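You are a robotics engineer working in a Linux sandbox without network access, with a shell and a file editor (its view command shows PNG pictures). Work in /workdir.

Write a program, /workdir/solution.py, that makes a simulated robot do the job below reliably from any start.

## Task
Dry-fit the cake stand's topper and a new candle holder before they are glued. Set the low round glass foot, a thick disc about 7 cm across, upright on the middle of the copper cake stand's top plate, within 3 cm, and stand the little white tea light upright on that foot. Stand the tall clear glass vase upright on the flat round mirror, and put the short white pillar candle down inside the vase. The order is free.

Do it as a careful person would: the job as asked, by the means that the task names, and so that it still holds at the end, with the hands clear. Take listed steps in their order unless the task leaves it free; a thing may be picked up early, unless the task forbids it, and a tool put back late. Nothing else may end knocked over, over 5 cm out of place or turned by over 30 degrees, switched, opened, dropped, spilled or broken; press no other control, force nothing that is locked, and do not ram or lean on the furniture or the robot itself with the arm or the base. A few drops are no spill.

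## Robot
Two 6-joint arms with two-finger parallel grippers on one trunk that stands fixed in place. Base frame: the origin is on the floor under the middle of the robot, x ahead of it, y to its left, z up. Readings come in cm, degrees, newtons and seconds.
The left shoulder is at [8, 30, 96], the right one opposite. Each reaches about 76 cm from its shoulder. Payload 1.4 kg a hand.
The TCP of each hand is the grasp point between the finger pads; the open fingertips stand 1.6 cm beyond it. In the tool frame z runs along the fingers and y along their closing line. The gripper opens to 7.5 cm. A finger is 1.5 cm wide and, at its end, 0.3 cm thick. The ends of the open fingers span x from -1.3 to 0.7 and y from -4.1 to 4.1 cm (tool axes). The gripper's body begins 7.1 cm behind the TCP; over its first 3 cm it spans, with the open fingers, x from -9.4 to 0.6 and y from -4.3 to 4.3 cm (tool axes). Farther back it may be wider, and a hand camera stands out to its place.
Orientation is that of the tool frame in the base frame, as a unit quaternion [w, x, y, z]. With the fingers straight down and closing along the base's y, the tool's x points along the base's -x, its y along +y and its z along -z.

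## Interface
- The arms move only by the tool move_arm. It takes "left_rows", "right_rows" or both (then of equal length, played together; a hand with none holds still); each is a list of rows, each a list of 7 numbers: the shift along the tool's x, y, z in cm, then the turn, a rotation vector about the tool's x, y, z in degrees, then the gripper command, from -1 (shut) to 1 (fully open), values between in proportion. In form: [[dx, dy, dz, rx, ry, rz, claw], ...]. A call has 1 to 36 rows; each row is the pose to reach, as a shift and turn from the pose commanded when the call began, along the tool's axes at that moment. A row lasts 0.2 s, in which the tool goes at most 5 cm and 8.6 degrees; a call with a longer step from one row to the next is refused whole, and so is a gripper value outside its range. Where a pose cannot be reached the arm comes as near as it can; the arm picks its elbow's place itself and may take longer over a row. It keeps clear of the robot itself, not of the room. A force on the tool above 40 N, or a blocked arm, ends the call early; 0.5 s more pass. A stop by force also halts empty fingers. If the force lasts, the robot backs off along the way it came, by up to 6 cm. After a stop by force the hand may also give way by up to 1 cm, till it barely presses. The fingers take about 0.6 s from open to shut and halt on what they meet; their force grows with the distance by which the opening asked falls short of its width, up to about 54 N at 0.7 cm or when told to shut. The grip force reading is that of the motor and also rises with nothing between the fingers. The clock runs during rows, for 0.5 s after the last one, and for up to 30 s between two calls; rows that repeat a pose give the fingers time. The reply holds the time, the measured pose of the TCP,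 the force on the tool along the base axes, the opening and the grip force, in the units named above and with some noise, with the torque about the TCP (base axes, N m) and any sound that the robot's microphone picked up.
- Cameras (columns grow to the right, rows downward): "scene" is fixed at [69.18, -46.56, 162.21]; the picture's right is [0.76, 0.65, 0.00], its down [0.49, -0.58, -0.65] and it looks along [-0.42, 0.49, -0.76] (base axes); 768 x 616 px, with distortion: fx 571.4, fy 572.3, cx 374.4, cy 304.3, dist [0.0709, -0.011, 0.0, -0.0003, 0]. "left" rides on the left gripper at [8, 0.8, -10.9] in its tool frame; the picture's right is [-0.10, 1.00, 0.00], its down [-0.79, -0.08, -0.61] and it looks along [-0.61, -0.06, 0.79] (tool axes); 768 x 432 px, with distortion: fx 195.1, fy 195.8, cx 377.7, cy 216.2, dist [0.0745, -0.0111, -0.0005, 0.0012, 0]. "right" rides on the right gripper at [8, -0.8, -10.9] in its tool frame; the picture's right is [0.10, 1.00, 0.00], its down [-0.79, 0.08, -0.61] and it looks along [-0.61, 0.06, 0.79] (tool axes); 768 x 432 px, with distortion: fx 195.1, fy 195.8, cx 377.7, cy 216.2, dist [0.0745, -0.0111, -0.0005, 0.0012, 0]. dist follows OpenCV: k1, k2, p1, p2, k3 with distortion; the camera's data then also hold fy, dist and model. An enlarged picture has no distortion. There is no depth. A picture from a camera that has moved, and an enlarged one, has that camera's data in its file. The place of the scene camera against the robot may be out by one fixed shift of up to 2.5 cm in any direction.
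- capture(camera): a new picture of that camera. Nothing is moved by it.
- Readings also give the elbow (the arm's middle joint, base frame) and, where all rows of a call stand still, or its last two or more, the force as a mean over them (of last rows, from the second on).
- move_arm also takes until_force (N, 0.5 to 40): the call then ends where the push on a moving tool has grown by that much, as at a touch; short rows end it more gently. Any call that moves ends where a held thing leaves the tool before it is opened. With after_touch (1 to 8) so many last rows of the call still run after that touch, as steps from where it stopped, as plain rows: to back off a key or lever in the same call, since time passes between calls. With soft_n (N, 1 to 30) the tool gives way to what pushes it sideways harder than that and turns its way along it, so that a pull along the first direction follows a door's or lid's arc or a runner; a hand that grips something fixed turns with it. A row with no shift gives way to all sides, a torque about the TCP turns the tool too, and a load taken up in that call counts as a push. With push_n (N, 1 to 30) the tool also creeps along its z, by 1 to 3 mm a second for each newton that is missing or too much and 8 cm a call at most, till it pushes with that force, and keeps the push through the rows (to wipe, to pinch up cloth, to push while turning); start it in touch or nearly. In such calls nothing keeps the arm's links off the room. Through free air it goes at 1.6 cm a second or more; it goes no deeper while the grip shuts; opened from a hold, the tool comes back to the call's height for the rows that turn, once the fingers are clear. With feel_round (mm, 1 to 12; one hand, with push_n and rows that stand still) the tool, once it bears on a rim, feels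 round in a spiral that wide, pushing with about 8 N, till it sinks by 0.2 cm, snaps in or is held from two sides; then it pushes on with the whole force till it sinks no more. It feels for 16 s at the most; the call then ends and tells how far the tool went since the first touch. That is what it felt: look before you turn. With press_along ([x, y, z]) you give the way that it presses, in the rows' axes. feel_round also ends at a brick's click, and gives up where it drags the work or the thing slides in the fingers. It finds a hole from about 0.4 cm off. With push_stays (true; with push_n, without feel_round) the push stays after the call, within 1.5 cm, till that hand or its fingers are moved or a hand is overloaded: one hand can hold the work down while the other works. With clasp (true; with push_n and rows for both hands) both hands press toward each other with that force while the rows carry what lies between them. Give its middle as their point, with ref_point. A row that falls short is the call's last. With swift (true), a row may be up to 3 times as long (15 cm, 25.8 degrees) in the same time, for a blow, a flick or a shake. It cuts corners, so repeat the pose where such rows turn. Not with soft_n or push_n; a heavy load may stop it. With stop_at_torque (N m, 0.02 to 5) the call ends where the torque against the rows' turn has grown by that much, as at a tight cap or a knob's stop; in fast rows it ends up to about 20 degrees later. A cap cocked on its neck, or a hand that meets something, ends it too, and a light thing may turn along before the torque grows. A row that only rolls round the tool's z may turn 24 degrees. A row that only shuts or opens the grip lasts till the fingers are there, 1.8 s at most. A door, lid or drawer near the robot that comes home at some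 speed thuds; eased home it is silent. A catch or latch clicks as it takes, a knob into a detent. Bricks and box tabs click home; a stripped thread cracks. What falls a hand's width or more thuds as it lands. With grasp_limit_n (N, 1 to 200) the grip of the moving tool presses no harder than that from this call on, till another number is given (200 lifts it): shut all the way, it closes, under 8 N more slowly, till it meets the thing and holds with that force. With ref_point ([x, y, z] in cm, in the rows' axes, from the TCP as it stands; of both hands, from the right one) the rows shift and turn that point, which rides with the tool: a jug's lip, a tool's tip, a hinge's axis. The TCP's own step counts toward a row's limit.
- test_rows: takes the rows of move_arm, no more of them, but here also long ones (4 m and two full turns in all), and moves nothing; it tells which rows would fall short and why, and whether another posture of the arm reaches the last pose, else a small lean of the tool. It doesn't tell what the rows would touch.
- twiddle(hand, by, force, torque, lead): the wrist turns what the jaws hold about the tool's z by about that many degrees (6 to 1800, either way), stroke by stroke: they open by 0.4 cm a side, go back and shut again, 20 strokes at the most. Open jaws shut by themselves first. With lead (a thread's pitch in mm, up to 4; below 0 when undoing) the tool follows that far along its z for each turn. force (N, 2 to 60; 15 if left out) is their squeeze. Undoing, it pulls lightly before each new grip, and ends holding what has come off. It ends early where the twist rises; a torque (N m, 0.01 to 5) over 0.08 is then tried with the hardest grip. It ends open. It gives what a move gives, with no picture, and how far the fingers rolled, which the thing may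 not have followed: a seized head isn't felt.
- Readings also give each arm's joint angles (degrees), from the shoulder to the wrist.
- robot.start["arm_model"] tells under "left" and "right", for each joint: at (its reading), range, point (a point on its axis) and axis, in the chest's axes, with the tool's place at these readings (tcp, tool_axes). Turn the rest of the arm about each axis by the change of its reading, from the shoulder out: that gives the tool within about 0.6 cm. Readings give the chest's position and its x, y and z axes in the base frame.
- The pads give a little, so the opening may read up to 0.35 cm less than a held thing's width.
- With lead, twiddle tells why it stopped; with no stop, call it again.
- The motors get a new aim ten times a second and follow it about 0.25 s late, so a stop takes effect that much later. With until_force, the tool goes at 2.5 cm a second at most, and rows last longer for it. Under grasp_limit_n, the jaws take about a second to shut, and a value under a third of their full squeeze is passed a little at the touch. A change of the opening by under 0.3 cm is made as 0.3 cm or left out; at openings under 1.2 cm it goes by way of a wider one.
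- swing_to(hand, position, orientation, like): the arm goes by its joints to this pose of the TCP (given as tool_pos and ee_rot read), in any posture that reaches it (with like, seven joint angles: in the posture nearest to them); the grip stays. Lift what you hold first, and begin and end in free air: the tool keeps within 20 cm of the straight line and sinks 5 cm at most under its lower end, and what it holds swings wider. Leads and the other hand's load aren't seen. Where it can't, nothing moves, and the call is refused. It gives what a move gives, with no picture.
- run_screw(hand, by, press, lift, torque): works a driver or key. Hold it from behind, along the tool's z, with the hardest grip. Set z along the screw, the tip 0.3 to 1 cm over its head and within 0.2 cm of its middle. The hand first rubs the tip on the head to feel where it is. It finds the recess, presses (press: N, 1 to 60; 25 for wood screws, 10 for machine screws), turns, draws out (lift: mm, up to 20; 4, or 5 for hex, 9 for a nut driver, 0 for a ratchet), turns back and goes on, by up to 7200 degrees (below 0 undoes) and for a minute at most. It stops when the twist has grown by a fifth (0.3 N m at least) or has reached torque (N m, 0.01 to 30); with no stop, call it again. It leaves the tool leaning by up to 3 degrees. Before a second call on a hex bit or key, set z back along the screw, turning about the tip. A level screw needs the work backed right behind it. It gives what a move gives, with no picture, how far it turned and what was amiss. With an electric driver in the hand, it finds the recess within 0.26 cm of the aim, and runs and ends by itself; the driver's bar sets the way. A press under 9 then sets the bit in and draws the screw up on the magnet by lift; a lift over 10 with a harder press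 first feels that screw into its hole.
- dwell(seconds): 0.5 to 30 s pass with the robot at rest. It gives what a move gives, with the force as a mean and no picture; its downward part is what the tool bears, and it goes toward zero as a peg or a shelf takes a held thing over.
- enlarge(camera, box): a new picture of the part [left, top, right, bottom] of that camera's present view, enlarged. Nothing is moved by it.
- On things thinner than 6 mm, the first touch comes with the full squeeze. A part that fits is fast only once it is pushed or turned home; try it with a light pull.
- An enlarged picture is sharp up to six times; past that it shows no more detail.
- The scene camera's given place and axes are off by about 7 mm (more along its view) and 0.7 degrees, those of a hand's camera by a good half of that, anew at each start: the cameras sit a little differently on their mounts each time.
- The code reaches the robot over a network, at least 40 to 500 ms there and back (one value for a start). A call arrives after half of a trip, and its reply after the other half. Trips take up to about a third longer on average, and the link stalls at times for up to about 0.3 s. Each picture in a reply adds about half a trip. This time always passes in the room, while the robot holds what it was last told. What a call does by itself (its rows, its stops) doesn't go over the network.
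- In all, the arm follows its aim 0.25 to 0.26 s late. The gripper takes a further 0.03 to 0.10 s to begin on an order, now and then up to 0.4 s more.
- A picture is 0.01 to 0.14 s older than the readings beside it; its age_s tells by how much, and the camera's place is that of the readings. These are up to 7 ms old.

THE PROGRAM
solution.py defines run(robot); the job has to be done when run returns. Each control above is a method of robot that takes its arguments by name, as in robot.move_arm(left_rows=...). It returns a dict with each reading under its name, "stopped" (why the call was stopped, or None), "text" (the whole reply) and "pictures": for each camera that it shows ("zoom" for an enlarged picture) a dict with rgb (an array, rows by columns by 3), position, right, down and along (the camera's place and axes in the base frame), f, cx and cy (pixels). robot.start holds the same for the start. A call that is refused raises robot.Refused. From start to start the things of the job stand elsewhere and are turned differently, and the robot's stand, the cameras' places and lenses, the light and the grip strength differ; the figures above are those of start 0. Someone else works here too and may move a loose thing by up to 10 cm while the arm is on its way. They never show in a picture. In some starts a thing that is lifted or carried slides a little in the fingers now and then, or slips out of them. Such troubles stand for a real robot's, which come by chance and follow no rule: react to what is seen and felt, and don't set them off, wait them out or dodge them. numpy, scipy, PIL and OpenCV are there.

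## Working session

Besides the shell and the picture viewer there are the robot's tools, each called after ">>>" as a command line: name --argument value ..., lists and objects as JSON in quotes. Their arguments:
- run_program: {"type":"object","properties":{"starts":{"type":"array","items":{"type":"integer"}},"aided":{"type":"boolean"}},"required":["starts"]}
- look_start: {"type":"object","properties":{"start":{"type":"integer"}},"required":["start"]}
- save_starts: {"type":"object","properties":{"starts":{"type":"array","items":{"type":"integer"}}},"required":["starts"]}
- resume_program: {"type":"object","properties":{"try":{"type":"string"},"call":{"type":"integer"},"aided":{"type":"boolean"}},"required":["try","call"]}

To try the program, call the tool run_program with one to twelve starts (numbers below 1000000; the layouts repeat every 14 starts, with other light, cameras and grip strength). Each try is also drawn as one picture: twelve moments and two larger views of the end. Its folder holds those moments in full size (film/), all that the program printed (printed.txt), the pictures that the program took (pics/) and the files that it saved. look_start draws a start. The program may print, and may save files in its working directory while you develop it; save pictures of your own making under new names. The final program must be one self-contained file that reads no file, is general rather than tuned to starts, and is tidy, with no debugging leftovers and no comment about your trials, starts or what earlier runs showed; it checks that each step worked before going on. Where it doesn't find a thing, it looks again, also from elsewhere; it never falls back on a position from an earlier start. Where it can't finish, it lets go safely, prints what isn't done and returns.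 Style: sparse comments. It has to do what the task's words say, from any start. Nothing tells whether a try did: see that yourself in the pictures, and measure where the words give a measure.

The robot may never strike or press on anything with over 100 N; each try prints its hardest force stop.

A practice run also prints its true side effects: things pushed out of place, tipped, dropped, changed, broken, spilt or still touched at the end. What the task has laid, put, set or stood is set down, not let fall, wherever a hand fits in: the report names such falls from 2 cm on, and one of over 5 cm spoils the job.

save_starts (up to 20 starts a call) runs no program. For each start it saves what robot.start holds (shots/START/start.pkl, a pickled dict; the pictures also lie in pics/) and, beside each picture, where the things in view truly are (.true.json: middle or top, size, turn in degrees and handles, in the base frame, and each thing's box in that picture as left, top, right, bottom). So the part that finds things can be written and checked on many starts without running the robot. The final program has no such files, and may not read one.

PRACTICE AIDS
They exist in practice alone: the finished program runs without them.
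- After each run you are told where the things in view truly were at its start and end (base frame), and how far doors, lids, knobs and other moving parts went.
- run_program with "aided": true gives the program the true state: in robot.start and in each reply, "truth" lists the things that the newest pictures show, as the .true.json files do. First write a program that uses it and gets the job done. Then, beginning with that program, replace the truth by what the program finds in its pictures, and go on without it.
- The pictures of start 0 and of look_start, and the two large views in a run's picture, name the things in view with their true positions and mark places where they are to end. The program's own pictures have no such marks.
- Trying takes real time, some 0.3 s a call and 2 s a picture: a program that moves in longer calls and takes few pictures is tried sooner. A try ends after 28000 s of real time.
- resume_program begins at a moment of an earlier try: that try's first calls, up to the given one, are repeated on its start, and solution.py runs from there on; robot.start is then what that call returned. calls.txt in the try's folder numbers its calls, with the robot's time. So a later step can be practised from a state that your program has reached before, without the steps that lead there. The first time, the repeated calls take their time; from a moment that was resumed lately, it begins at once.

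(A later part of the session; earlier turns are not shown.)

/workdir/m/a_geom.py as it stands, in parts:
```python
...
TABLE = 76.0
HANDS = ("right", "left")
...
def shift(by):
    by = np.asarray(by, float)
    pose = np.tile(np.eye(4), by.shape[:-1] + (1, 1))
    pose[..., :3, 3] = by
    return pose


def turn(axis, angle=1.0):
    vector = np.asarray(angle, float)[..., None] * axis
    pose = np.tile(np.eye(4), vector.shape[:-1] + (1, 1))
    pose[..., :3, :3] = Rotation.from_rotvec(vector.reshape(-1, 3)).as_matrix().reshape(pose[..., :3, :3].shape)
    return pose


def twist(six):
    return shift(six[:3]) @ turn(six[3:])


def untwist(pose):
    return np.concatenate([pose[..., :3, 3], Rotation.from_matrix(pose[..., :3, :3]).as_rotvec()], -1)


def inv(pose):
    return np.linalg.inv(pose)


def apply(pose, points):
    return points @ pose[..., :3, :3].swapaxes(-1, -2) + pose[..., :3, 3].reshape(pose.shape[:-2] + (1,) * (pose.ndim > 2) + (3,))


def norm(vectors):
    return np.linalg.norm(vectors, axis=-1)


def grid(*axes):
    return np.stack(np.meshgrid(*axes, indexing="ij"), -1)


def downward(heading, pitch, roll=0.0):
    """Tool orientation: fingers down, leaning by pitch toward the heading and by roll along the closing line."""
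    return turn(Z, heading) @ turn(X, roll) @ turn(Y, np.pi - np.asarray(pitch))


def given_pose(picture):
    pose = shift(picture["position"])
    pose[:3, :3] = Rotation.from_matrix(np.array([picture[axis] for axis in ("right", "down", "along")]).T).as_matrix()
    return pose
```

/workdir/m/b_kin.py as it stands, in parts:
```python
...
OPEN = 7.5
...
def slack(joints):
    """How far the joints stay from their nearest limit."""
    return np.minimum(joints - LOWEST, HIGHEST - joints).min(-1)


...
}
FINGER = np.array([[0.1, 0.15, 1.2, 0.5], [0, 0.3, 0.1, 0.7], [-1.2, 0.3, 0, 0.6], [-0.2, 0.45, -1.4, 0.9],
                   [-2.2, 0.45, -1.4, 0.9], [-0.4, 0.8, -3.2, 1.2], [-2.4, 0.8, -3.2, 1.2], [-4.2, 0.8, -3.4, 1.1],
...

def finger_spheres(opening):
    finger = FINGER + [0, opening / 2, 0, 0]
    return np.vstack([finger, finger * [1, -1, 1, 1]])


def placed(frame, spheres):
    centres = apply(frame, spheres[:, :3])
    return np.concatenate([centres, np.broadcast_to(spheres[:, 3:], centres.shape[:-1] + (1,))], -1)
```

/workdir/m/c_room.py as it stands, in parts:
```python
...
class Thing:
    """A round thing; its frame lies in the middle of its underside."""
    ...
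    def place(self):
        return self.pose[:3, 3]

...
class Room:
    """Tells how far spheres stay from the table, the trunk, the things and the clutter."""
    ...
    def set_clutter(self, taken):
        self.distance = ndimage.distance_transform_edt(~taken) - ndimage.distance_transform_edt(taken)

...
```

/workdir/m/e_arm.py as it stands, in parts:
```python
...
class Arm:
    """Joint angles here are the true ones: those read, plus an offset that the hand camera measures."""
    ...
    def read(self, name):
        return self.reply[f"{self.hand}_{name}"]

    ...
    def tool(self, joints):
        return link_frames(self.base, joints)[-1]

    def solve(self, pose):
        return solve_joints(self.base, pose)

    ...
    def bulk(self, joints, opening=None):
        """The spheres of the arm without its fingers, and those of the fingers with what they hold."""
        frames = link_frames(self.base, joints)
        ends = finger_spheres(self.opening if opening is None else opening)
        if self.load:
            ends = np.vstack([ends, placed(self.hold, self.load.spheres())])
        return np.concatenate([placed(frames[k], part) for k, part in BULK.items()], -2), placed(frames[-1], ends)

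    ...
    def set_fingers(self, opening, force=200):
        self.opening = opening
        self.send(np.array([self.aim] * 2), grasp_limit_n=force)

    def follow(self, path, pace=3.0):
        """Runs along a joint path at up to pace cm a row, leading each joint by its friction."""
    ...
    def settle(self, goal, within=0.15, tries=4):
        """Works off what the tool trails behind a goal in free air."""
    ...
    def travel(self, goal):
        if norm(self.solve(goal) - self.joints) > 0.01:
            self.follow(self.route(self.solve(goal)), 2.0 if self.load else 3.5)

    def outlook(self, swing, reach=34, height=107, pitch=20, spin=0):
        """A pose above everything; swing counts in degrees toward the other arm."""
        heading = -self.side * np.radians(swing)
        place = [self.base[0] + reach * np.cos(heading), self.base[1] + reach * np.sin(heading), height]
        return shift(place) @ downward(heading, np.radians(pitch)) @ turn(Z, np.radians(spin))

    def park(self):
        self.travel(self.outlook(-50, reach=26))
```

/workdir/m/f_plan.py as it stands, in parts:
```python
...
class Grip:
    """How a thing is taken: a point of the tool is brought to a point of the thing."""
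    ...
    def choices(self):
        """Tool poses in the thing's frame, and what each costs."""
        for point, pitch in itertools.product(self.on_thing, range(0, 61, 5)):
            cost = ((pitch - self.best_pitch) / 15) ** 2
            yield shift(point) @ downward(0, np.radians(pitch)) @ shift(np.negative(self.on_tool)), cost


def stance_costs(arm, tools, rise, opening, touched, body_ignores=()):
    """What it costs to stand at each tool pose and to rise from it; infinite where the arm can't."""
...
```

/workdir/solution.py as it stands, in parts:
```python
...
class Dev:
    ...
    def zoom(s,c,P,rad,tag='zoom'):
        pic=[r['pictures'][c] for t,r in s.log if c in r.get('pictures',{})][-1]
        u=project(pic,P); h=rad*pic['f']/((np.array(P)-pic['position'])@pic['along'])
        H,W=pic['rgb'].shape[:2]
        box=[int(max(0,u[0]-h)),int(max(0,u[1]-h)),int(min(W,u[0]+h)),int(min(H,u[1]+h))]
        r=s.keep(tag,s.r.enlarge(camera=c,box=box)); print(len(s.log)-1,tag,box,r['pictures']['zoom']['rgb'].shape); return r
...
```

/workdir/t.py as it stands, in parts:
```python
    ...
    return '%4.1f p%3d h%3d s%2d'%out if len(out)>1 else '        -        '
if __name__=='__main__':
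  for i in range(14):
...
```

```bash
cd /workdir && python3 - <<'EOF'
s=open('m/b_kin.py').read()
a=s.index('FINGER = '); b=s.index('def finger_spheres')
s=s[:a]+'''FINGER = np.vstack([[[0.1, 0.15, 1.2, 0.5], [0, 0.3, 0.1, 0.7], [-1.2, 0.3, 0, 0.6], [-0.1, 0.4, -1.4, 0.85],
                     [-2.2, 0.4, -1.4, 0.85]],
                    np.linspace([-0.2, 0.7, -3.1, 1], [-4.2, 0.7, -3.1, 1], 3),
                    np.linspace([-0.4, 1, -4.8, 1.2], [-6.2, 1, -4.8, 1.2], 3),
                    np.linspace([0, 1.8, -6.5, 0.9], [-8.7, 1.8, -6.5, 0.9], 6)])


'''+s[b:]
open('m/b_kin.py','w').write(s)
EOF
cat > m/d_view.py <<'EOF'
from c_room import *
# ---------------------------------------------------------------- pictures

class View:
    """A picture with the pose of its camera, and with what hides parts of it."""

    def __init__(self, picture, pose, cover=(), filled=None):
        self.rgb, self.pose, self.cover, self.filled = picture["rgb"], pose, cover, filled
        self.focal = np.array([picture["f"], picture.get("fy", picture["f"])])
        self.centre = np.array([picture["cx"], picture["cy"]])
        self.dist = np.array(picture.get("dist", np.zeros(5)))
        self.size = np.array(self.rgb.shape[1::-1])
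        self.layers = {}

    @property
    def eye(self):
        return self.pose[:3, 3]

    def project(self, points):
        local = (points - self.eye) @ self.pose[:3, :3]
        flat = local[..., :2] / local[..., 2:].clip(1e-3)
        if self.dist.any():
            k1, k2, p1, p2, _ = self.dist
            r2 = (flat ** 2).sum(-1, keepdims=True).clip(0, 5)
            flat = flat * (1 + r2 * (k1 + k2 * r2) + 2 * (flat @ [[p2], [p1]]).clip(-0.1, 0.1)) + r2 * [p2, p1]
        return flat * self.focal + self.centre

    def rays(self, points):
        local = (points - self.eye) @ self.pose[:3, :3]
        return local / norm(local)[..., None]

    def sample(self, image, pixels, outside=0.0):
        flat = pixels.reshape(-1, 2).clip(-9, 30000).astype(np.float32)
        rows = np.pad(flat, ((0, -len(flat) % 1000), (0, 0))).reshape(-1, 1000, 2)
        values = cv2.remap(image, rows, None, cv2.INTER_LINEAR, borderValue=[outside] * 4)
        return values.reshape(-1, *image.shape[2:])[:len(flat)].reshape(pixels.shape[:-1] + image.shape[2:])

    def clear(self):
        """1 where the picture shows the room, 0 where something covers it."""
        if "clear" not in self.layers:
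            pixels = (grid(*(np.linspace(0, 1, n) for n in (150, 200)))[..., ::-1] * (self.size - 1)).reshape(-1, 1, 2)
            matrix = np.c_[np.r_[np.diag(self.focal), [[0, 0]]], [*self.centre, 1]]
            rays = np.c_[cv2.undistortPoints(pixels, matrix, self.dist)[:, 0], np.ones(len(pixels))]
            rays = rays / norm(rays)[:, None] @ self.pose[:3, :3].T
            free = np.ones(len(rays), np.float32)
            for *centre, radius in self.cover:
                span = norm(centre - self.eye)
                if span > 1.5 * radius:
                    free[rays @ (centre - self.eye) > np.sqrt(span ** 2 - radius ** 2)] = 0
            free = cv2.resize(free.reshape(150, 200), tuple(self.size))
            self.layers["clear"] = free if self.filled is None else free * self.filled
        return self.layers["clear"]

    def shows(self, points):
        return self.sample(self.clear(), self.project(points)) > 0.9

    def light(self):
        if "light" not in self.layers:
            self.layers["light"] = np.log(self.rgb.astype(np.float32) + 10)
        return self.layers["light"]


def enlarged(robot, camera, view, points, zoom=6):
    """One sharp picture of the part of a view that holds the points, stitched from enlargements of at least that zoom."""
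    pixels = view.project(points)
    low, high = pixels.min(0).clip(0, view.size), pixels.max(0).clip(0, view.size)
    if (high - low).min() < 8:
        return view
    counts = np.ceil((high - low) * zoom / view.size).astype(int)
    step = (high - low) / counts
    half = 0.53 * view.size * max(1 / 6, (step / view.size).max())
    tiles = []
    for index in np.ndindex(*counts):
        middle = np.clip(low + (np.array(index) + 0.5) * step, half.clip(0, view.size / 2),
                         (view.size - half).clip(view.size / 2))
        box = np.r_[(middle - half).clip(0), (middle + half).clip(0, view.size)]
        tiles.append(robot.enlarge(camera=camera, box=box.round().astype(int).tolist())["pictures"]["zoom"])
    focal = tiles[0]["f"]
    spans = np.array([(np.array([[0, 0], tile["rgb"].shape[1::-1]]) - [tile["cx"], tile["cy"]]) * focal / tile["f"]
                      for tile in tiles])
    corner = spans[:, 0].min(0)
    size = tuple(np.round(spans[:, 1].max(0) - corner).astype(int))
    total, weight = np.zeros(size[::-1] + (3,), np.float32), np.zeros(size[::-1], np.float32)
    for tile, span in zip(tiles, spans):
        warp = np.c_[np.eye(2) * focal / tile["f"], span[0] - corner]
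        inside = ndimage.distance_transform_cdt(np.pad(np.ones(tile["rgb"].shape[:2]), 1))[1:-1, 1:-1]
        inside = cv2.warpAffine(inside.astype(np.float32), warp, size)
        total += cv2.warpAffine(tile["rgb"], warp, size, borderMode=cv2.BORDER_REPLICATE) * inside[..., None]
        weight += inside
    picture = {"rgb": (total / (weight[..., None] + 1e-6)).round().astype(np.uint8),
               "f": focal, "cx": -corner[0], "cy": -corner[1]}
    return View(picture, view.pose, view.cover, (weight > 3).astype(np.float32))
EOF
cat > m/g_calib.py <<'EOF'
from d_view import *
from f_plan import *
# ---------------------------------------------------------------- where the cameras truly are, by the table's grain

CELL = 0.125
TABLE_CELLS = grid(np.arange(15, 95, CELL), np.arange(-50, 50, CELL), [TABLE])[:, :, 0]
PATCH = 18


def grain(view):
    """The fine pattern of the table top as from above, and where the view shows it sharply enough."""
    span = norm(TABLE_CELLS - view.eye)
    seen = view.shows(TABLE_CELLS) & (span ** 2 / (view.eye[2] - TABLE) < 0.5 * view.focal[0])
    light = view.sample(view.light() @ np.float32([0.15, 0.4, 0.45]), view.project(TABLE_CELLS))
    mask = seen.astype(np.float32)
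    fine, coarse = (cv2.GaussianBlur(light * mask, (0, 0), s) / (cv2.GaussianBlur(mask, (0, 0), s) + 1e-6)
                    for s in (1.3, 5))
    return np.tanh((fine - coarse) * mask / 0.03), seen


def peak_offset(before, top, after):
    return 0.5 * (after - before) / (2 * top - before - after + 1e-9)


def match_grain(chart, view, reach):
    """Pairs of table points: where the view puts a patch of grain, and where the chart has it."""
    pattern, seen = grain(view)
    whole = ndimage.minimum_filter(seen, 2 * PATCH + 1, mode="constant")
    padded, pairs = np.pad(chart, reach), []
    for i, j in np.argwhere(whole[::PATCH, ::PATCH]) * PATCH:
        patch = pattern[i - PATCH:i + PATCH + 1, j - PATCH:j + PATCH + 1]
        fit = cv2.matchTemplate(padded[i - PATCH:i + PATCH + 2 * reach + 1, j - PATCH:j + PATCH + 2 * reach + 1],
                                patch, cv2.TM_CCOEFF_NORMED)
        a, b = np.unravel_index(fit.argmax(), fit.shape)
        if fit[a, b] > 0.45 and 0 < min(a, b) and max(a, b) < 2 * reach:
            moved = [a + peak_offset(*fit[a - 1:a + 2, b]) - reach, b + peak_offset(*fit[a, b - 1:b + 2]) - reach, 0]
            pairs.append([TABLE_CELLS[i, j], TABLE_CELLS[i, j] + CELL * np.array(moved)])
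    pairs = np.array(pairs).reshape(-1, 2, 3)
    if len(pairs) < 8:
        return pairs[:0]
    _, agree = cv2.findHomography(pairs[:, 0, :2], pairs[:, 1, :2], cv2.RANSAC, 0.3, maxIters=5000)
    return pairs[agree.ravel() > 0]


def on_table(pose, rays):
    along = rays @ pose[:3, :3].T
    return pose[:3, 3] + along * (TABLE - pose[2, 3]) / along[:, 2:]


class Shot:
    """A picture from a hand camera, tied to the chart of the table."""
    WANDER = np.radians([0.25, 0.25, 0.3, 0.5, 0.5, 0.5])
    OFFSET = np.radians([1, 1, 1.5, 3, 3, 3])

    def __init__(self, arm):
        self.arm, self.offset = arm, arm.offset
        self.picture = arm.robot.capture(camera=arm.hand)["pictures"][arm.hand]
        self.read = arm.solve(given_pose(self.picture) @ inv(arm.given_mount))
        self.own_parts = placed(inv(arm.pose), np.vstack(arm.bulk(arm.joints)))
        self.rays = self.points = np.zeros((0, 3))

    def camera(self, offset):
        return self.arm.tool(self.read + offset) @ self.arm.mount

    def view(self):
        return View(self.picture, self.camera(self.offset), placed(self.arm.tool(self.read + self.offset), self.own_parts))

    def misses(self, offset, points):
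        local = apply(inv(self.camera(offset)), points)
        miss = (local / norm(local)[:, None] - self.rays) / 0.003
        return (miss / (1 + (miss ** 2).sum(1, keepdims=True) / 4) ** 0.3).ravel()

    def tie(self, chart, reaches, spread):
        """Finds the joint offsets that lay the picture on the chart; tells whether that worked."""
        first = self.offset
        for reach in reaches:
            view = self.view()
            pairs = match_grain(chart, view, reach)
            self.rays, self.points = view.rays(pairs[:, 0]), pairs[:, 1]
            self.offset = least_squares(lambda offset: np.r_[self.misses(offset, self.points),
                                                             (offset - self.arm.usual_offset) / spread],
                                        self.offset, x_scale=0.01).x
        if len(self.points) < 25:
            self.offset = first
        return len(self.points) >= 25


def adjust(given, charted, shots):
    """Fits the scene camera's pose and all the shots' offsets together; the chart was drawn from the pose charted."""
    scene_rays = [apply(inv(charted), shot.points) for shot in shots]
    groups = [[k for k, shot in enumerate(shots) if shot.arm is arm] for arm in dict.fromkeys(shot.arm for shot in shots)]

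    def misses(x):
        pose, offsets = given @ twist(x[:6]), x[6:].reshape(-1, 6)
        parts = [x[:3] / 1.5, x[3:6] / np.radians(0.6)]
        parts += [shot.misses(offset, on_table(pose, rays)) for shot, offset, rays in zip(shots, offsets, scene_rays)]
        for group in groups:
            usual = offsets[group].mean(0)
            parts += [usual / Shot.OFFSET, ((offsets[group] - usual) / Shot.WANDER).ravel()]
        return np.concatenate(parts)

    first = np.concatenate([untwist(inv(given) @ charted)] + [shot.offset for shot in shots])
    x = least_squares(misses, first, x_scale="jac", max_nfev=25).x
    for shot, offset in zip(shots, x[6:].reshape(-1, 6)):
        shot.offset = offset
    for group in groups:
        arm = shots[group[0]].arm
        arm.offset = arm.usual_offset = np.mean([shots[k].offset for k in group], 0)
    return given @ twist(x[:6])
EOF
cat > build.py <<'EOF'
import sys,re,glob
def build(extra=()):
    out=[]
    for f in sorted(glob.glob('/workdir/m/[a-z]_*.py'))+list(extra):
        s=re.sub(r'^from [a-z]_\w+ import \*\n','',open(f).read(),flags=re.M)
        out.append(s.strip('\n'))
    return '\n\n\n'.join(out)+'\n'
if __name__=='__main__': open('/workdir/solution.py','w').write(build(sys.argv[1:]))
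EOF
mkdir -p dev && cat > dev/rec.py <<'EOF'
import pickle, time, traceback
np.set_printoptions(linewidth=200, suppress=True, precision=2)
class Recorder:
    def __init__(s, robot):
        s.robot = robot; s.start = robot.start; s.Refused = robot.Refused; s.log = [('start', {}, robot.start)]; s.notes = []
    def __getattr__(s, name):
        def call(**kw):
            r = getattr(s.robot, name)(**kw); s.log.append((name, kw, r)); return r
        return call
    def note(s, tag, **kw): s.notes.append((len(s.log) - 1, tag, kw))
    def truth(s, n):
        for _, _, r in s.log[::-1]:
            for x in r.get('truth', []):
                if x['name'] == n: return np.array(x.get('centre', x.get('top')))
    def save(s): pickle.dump((s.log, s.notes), open('log.pkl', 'wb'))
EOF
cat > dev/s1.py <<'EOF'
WORK = grid([24, 78], [-42, 42], [TABLE, TABLE + 12]).reshape(-1, 3)
def things():
    return dict(stand=Thing('cake stand',[(4.4,0,21),(10.2,9.5,11),(8.1,21,22.9)],21.6),mirror=Thing('round mirror',[(6.35,0,.3)],.3),
     foot=Thing('glass foot',[(3.6,0,1.7),(2.2,1.7,2.45)],2.45),light=Thing('tea light',[(1.9,0,1.7),(.5,1.7,3.6)]),vase=Thing('glass vase',[(4.1,0,18)],.9),candle=Thing('short pillar candle',[(2.9,0,9.4)]))
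def rise(arm):
    """Leaves the start: aside as little as needed, then straight up."""
    now = arm.pose; best = None
    heading = np.arctan2(*(now[:2, 3] - arm.base[:2])[::-1])
    for step, pitch in itertools.product(grid(np.arange(-6, 1, 1.5), np.arange(-6, 9.1, 1.5), [0]).reshape(-1, 3), np.radians([15, 22, 30])):
        aside = shift(step) @ now
        top = shift([*aside[:2, 3], 107]) @ downward(heading, pitch)
        way = untwist(inv(aside) @ top) * np.linspace(0, 1, 10)[:, None]
        path = arm.solve(np.concatenate([shift(np.linspace(0, 1, 4)[:, None] * step) @ now, aside @ shift(way[:, :3]) @ turn(way[:, 3:])]))
        if arm.slack(path[4:]).min() < 0: continue
        gaps = arm.gaps(path)
        cost = norm(step) + 5 * pitch + 3 * ((2.5 - gaps[4:]).clip(0) ** 2).max(1).sum() + 30 * (np.minimum(gaps[0], 1.5) - gaps[1:4]).clip(0).max()
        if best is None or cost < best[0]: best = cost, path, step, gaps.min(1)
    print(arm.hand, 'rise', best[0], best[2], best[3])
    arm.follow(best[1][:4], 1.5); arm.follow(best[1][4:], 2)
def scene_view(r, arms, pose):
    pic = r.capture(camera='scene')['pictures']['scene']
    cover = np.vstack([part for a in arms for part in a.bulk(a.joints)])
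    return enlarged(r, 'scene', View(pic, pose, cover), WORK, 2.4)
def run(robot):
    r = Recorder(robot)
    try:
        T = things(); room = Room(list(T.values())); arms = R, L = [Arm(r, h, room) for h in HANDS]
        for t in T.values(): t.pose = shift([*r.truth(t.name if t.name != 'cake stand' else "cake stand's top plate")[:2], TABLE])
        given = given_pose(r.start['pictures']['scene'])
        rise(R); R.park()
        L.set_fingers(0); rise(L); L.park(); L.set_fingers(OPEN)
        t0 = time.process_time()
        sv = scene_view(r, arms, given); chart = grain(sv)[0]; r.note('scene', view=(sv.rgb, sv.focal, sv.centre, sv.filled, sv.cover))
        shots = []
        for a, poses in ((R, [(5, 36, 107, 22, -30), (35, 40, 104, 22, 0), (30, 44, 105, 28, 60), (55, 44, 106, 28, 50)]), (L, [(-5, 36, 108, 25, 0), (35, 38, 108, 28, 0), (50, 44, 106, 30, -60), (50, 40, 106, 28, -10)])):
            for k, p in enumerate(poses):
                a.travel(a.outlook(*p)); s = Shot(a); ok = s.tie(chart, (56, 10, 4), Shot.OFFSET)
                print(a.hand, p, ok, len(s.points), np.degrees(s.offset), 'lag', np.degrees(a.solve(a.outlook(*p)) - a.joints))
                if ok: shots.append(s)
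                z = enlarged(r, a.hand, s.view(), WORK, 2)
                r.note('shot', hand=a.hand, read=s.read, picture=s.picture, own=s.own_parts, rays=s.rays, points=s.points, ok=ok, view=(z.rgb, z.focal, z.centre, z.filled))
                if k == 0:
                    z = enlarged(r, a.hand, s.view(), apply(a.pose, grid([-2, 2], [-5.5, 5.5], [-2, 2.5]).reshape(-1, 3)), 1); r.note('tips', hand=a.hand, view=(z.rgb, z.focal, z.centre), width=a.read('grip_width'))
            a.park()
        t1 = time.process_time()
        pose = adjust(given, given, shots)
        print('scene', untwist(inv(given) @ pose) * [1, 1, 1, 57, 57, 57], 'cpu', t1 - t0, time.process_time() - t1)
        for s in shots: print(s.arm.hand[0], np.degrees(s.offset))
    finally: r.save()
EOF
python3 build.py dev/rec.py dev/s1.py && python3 -c "import solution"
```

```text
(no output)
```

>>> run_program --starts '[2]' --aided true

```text
start 2: the program ran to its end; ended at 78 s after 67 calls; force stops 0; side effects: none; picture: runs/011_start2/film.png
truly, at the start (base frame, cm): glass foot middle [54.5, 6.9, 77.2], turned -6.0 degrees; cake stand's top plate top [38.5, 20.3, 97.6], turned -46.0 degrees; tea light middle [29.1, -3.8, 77.8], turned 120.0 degrees; glass foot's top top [54.5, 6.9, 78.5], turned -6.0 degrees; glass vase middle [47.2, -23.5, 85.0], turned 8.0 degrees; round mirror top [42.4, -7.1, 76.3], turned -45.0 degrees; short pillar candle middle [64.3, -7.7, 80.7], turned -53.0 degrees; cake stand middle [38.5, 20.1, 87.5], turned -46.0 degrees; loaded glue stick middle [46.7, 35.7, 77.6], slid to 0.0 (shut 0.0, open 9.6); glue gun switch middle [50.2, 37.4, 79.0], slid to 0.6 (shut 0.0, open 0.6); glue gun middle [55.2, 39.2, 77.3], turned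 -9.0 degrees; glue gun trigger middle [53.2, 38.8, 77.3], turned to -0.0 degrees (shut 0.0, open 17.0); wire stand middle [59.3, 35.8, 77.4], turned to -0.0 degrees (shut 0.0, open 75.0); short candle holder middle [64.5, 27.9, 85.8], turned -25.0 degrees; bead trim middle [41.9, 7.0, 77.2]; tall candle holder middle [65.1, 36.9, 87.8], turned -5.0 degrees
truly, at the end (base frame, cm): glass foot middle [54.5, 6.9, 77.2], turned -6.0 degrees; cake stand's top plate top [38.5, 20.3, 97.6], turned -46.0 degrees; tea light middle [29.1, -3.8, 77.8], turned 120.0 degrees; glass foot's top top [54.5, 6.9, 78.5], turned -6.0 degrees; glass vase middle [47.2, -23.5, 85.0], turned 8.0 degrees; round mirror top [42.4, -7.1, 76.3], turned -45.0 degrees; short pillar candle middle [64.3, -7.7, 80.7], turned -53.0 degrees; cake stand middle [38.5, 20.1, 87.5], turned -46.0 degrees; loaded glue stick middle [46.7, 35.7, 77.6], slid to 0.0 (shut 0.0, open 9.6); glue gun switch middle [50.2, 37.4, 79.0], slid to 0.6 (shut 0.0, open 0.6)
truly, parts that move: loaded glue stick slides from 0 (shut) to 96 (open) mm: 0 at the start, 0 to 0 on the way, 0 at the end; glue gun switch slides from 0 (shut) to 6 (open) mm: 6 at the start, 6 to 6 on the way, 6 at the end; glue gun trigger turns from 0 (shut) to 17 (open) degrees: -0 at the start, -0 to -0 on the way, -0 at the end; wire stand turns from 0 (shut) to 75 (open) degrees: -0 at the start, -0 to -0 on the way, -0 at the end
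right rise 1.308996938995747 [0. 0. 0.] [ 3.11  3.11  3.11  3.11  3.11  4.34  6.14  7.92  9.61 11.28 11.27 11.25 11.25 11.25]
left rise 7.308996938995747 [0. 6. 0.] [-1.83 -0.78  1.18  3.16  3.16  3.13  3.54  4.6   6.05  6.66  7.04  7.67  8.58  9.82]
right (5, 36, 107, 22, -30) True 267 [-1.22 -8.15  8.58 -0.56 -2.57 -0.14] lag [-0.05 -0.37  0.56 -0.21 -0.1  -0.04]
right (35, 40, 104, 22, 0) True 209 [ 1.07 -6.74  8.16 -0.76 -1.3   1.72] lag [-0.07 -0.47  0.77 -0.51 -0.   -0.08]
right (30, 44, 105, 28, 60) True 182 [ 1.37 -6.02  6.49  0.46 -0.85  1.78] lag [-0.03  0.1  -0.22  0.04 -0.25  0.07]
right (55, 44, 106, 28, 50) True 112 [ 1.99 -4.28  4.33  1.35 -0.95  2.52] lag [ 0.05 -0.27  0.22 -0.37  0.14 -0.01]
left (-5, 36, 108, 25, 0) False 14 [0. 0. 0. 0. 0. 0.] lag [-0.03 -0.07  0.29 -0.27 -0.29 -0.51]
left (35, 38, 108, 28, 0) True 73 [-3.94 -3.71 -0.07  1.76 -1.9  -2.98] lag [ 0.18 -0.09  0.44 -0.16  0.01  0.25]
left (50, 44, 106, 30, -60) True 156 [-5.23 -6.28  6.03 -2.9  -3.33 -4.6 ] lag [ 0.02 -0.12  0.06 -0.17  0.05 -0.26]
left (50, 40, 106, 28, -10) True 116 [-4.73 -4.13  2.54 -0.87 -2.15 -4.17] lag [ 0.14  0.29 -0.38 -0.39 -0.01 -0.2 ]
scene [-1.92  2.33 -1.71 -0.34  0.75  0.06] cpu 7.859968678 0.552528603999999
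r [-1.9   0.17  0.11 -0.48 -2.72 -0.35]
r [-2.12  0.15  0.22  0.01 -2.07 -0.84]
r [-1.32  0.22  0.11 -0.1  -1.89 -0.54]
r [-1.96  0.24  0.29  0.41 -1.73 -0.91]
l [-0.84 -1.59  1.4  -3.92 -0.55 -0.33]
l [-0.75 -1.36  1.77 -4.22 -0.83 -0.33]
l [-0.66 -1.12  1.71 -4.46 -0.62 -0.29]
```

```bash
cd /workdir && python3 - <<'EOF'
s=open('dev/s1.py').read()
s=s.replace('''        for s in shots: print(s.arm.hand[0], np.degrees(s.offset))
''','''        r.note('adjusted', pose=pose, offsets=[s.offset for s in shots])
        sv.pose = pose; chart = grain(sv)[0]
        S = T['stand'].place; g = grid(*[np.arange(n) for n in Room.SHAPE]) + Room.CORNER; tk = np.zeros(Room.SHAPE, bool)
        for dx, dy, rr, h in ((26.1, 7.8, 5.3, 20.6), (26.7, 16.8, 5.3, 24.6), (32.2, 1.1, 5.7, 6.8), (16.8, 19, 8, 4)):
            tk |= (np.hypot(g[..., 0] - S[0] - dx, g[..., 1] - S[1] - dy) < rr) & (g[..., 2] < 76 + h)
        room.set_clutter(tk)
        G = dict(foot=Grip((0,0,1.3),[(0,0,2.2)],20,6.2,(6,7.4),rise=3),light=Grip((0,0,1.3),[(0,0,.8)],20,6.2,(3,4.2)),vase=Grip((-1.2,0,-1.2),[(0,3.95,17.7),(0,-3.95,17.7)],20,3.4,(.2,1),rise=5.5),candle=Grip((0,0,1.3),[(0,0,8.6)],30,7.5,(5,6),rise=3.5),
                 mirror=Grip((-1.2,0,-1.2),[(0,3.95,18)],20,3.4,(.2,1),rise=3),stand=Grip((0,0,1.3),[(0,0,24)],20,6.2,(6,7.4),rise=4))
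        last = None
        for n in ('vase', 'mirror', 'candle', 'foot', 'light', 'stand'):
            th, g = T[n], G[n]; best = []
            for a in arms:
                for tool, c in g.choices():
                    P = th.pose @ HEADINGS @ tool; c1 = stance_costs(a, P, g.rise, g.opening, [th]); best.append((c + c1.min(), a, P[c1.argmin()]))
            c, a, P = min(best, key=lambda b: b[0])
            if not np.isfinite(c): print(n, 'no stance'); continue
            try:
                if last not in (None, a): last.park()
                last = a; a.set_fingers(g.opening); goal = shift(Z * (g.rise + .5)) @ P; a.travel(goal); e0 = untwist(inv(a.pose) @ goal); a.settle(goal); e1 = untwist(inv(a.pose) @ goal)
            except Trouble as e: print(n, e); continue
            s = Shot(a); p0 = a.pose; ok = s.tie(chart, (12, 4), Shot.WANDER); a.offset = s.offset
            pts = apply(th.pose, grid([-1, 1], [-1, 1], [0, 1]).reshape(-1, 3) * [th.radius + 1.5, th.radius + 1.5, th.height])
            z = enlarged(r, a.hand, s.view(), pts, 1)
            new = r.truth(th.name if n != 'stand' else "cake stand's top plate")
            print(n, a.hand[0], '%.1f' % c, ok, len(s.points), 'e %.2f %.2f' % (norm(e0[:3]), norm(e1[:3])), 'corr', a.pose[:3, 3] - p0[:3, 3], 'MOVED' if norm(new[:2] - th.place[:2]) > .5 else '')
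            r.note('hover', thing=n, hand=a.hand, read=s.read, offset=s.offset, picture=s.picture, own=s.own_parts, rays=s.rays, points=s.points, ok=ok, view=(z.rgb, z.focal, z.centre, z.filled), truth=new)
            for t in T.values():
                if t.name != 'cake stand': t.pose = shift([*r.truth(t.name)[:2], TABLE])
''')
s=s.replace("                print(a.hand, p, ok,","                if 0: print(a.hand, p, ok,").replace("    print(arm.hand, 'rise'","    if 0: print(arm.hand, 'rise'")
s=s.replace("        print('scene', untwist","        print([len(s.points) for s in shots])\n        if 0: print('scene', untwist")
open('dev/s1.py','w').write(s)
EOF
python3 build.py dev/rec.py dev/s1.py && python3 -c "import solution"
```

```text
(no output)
```

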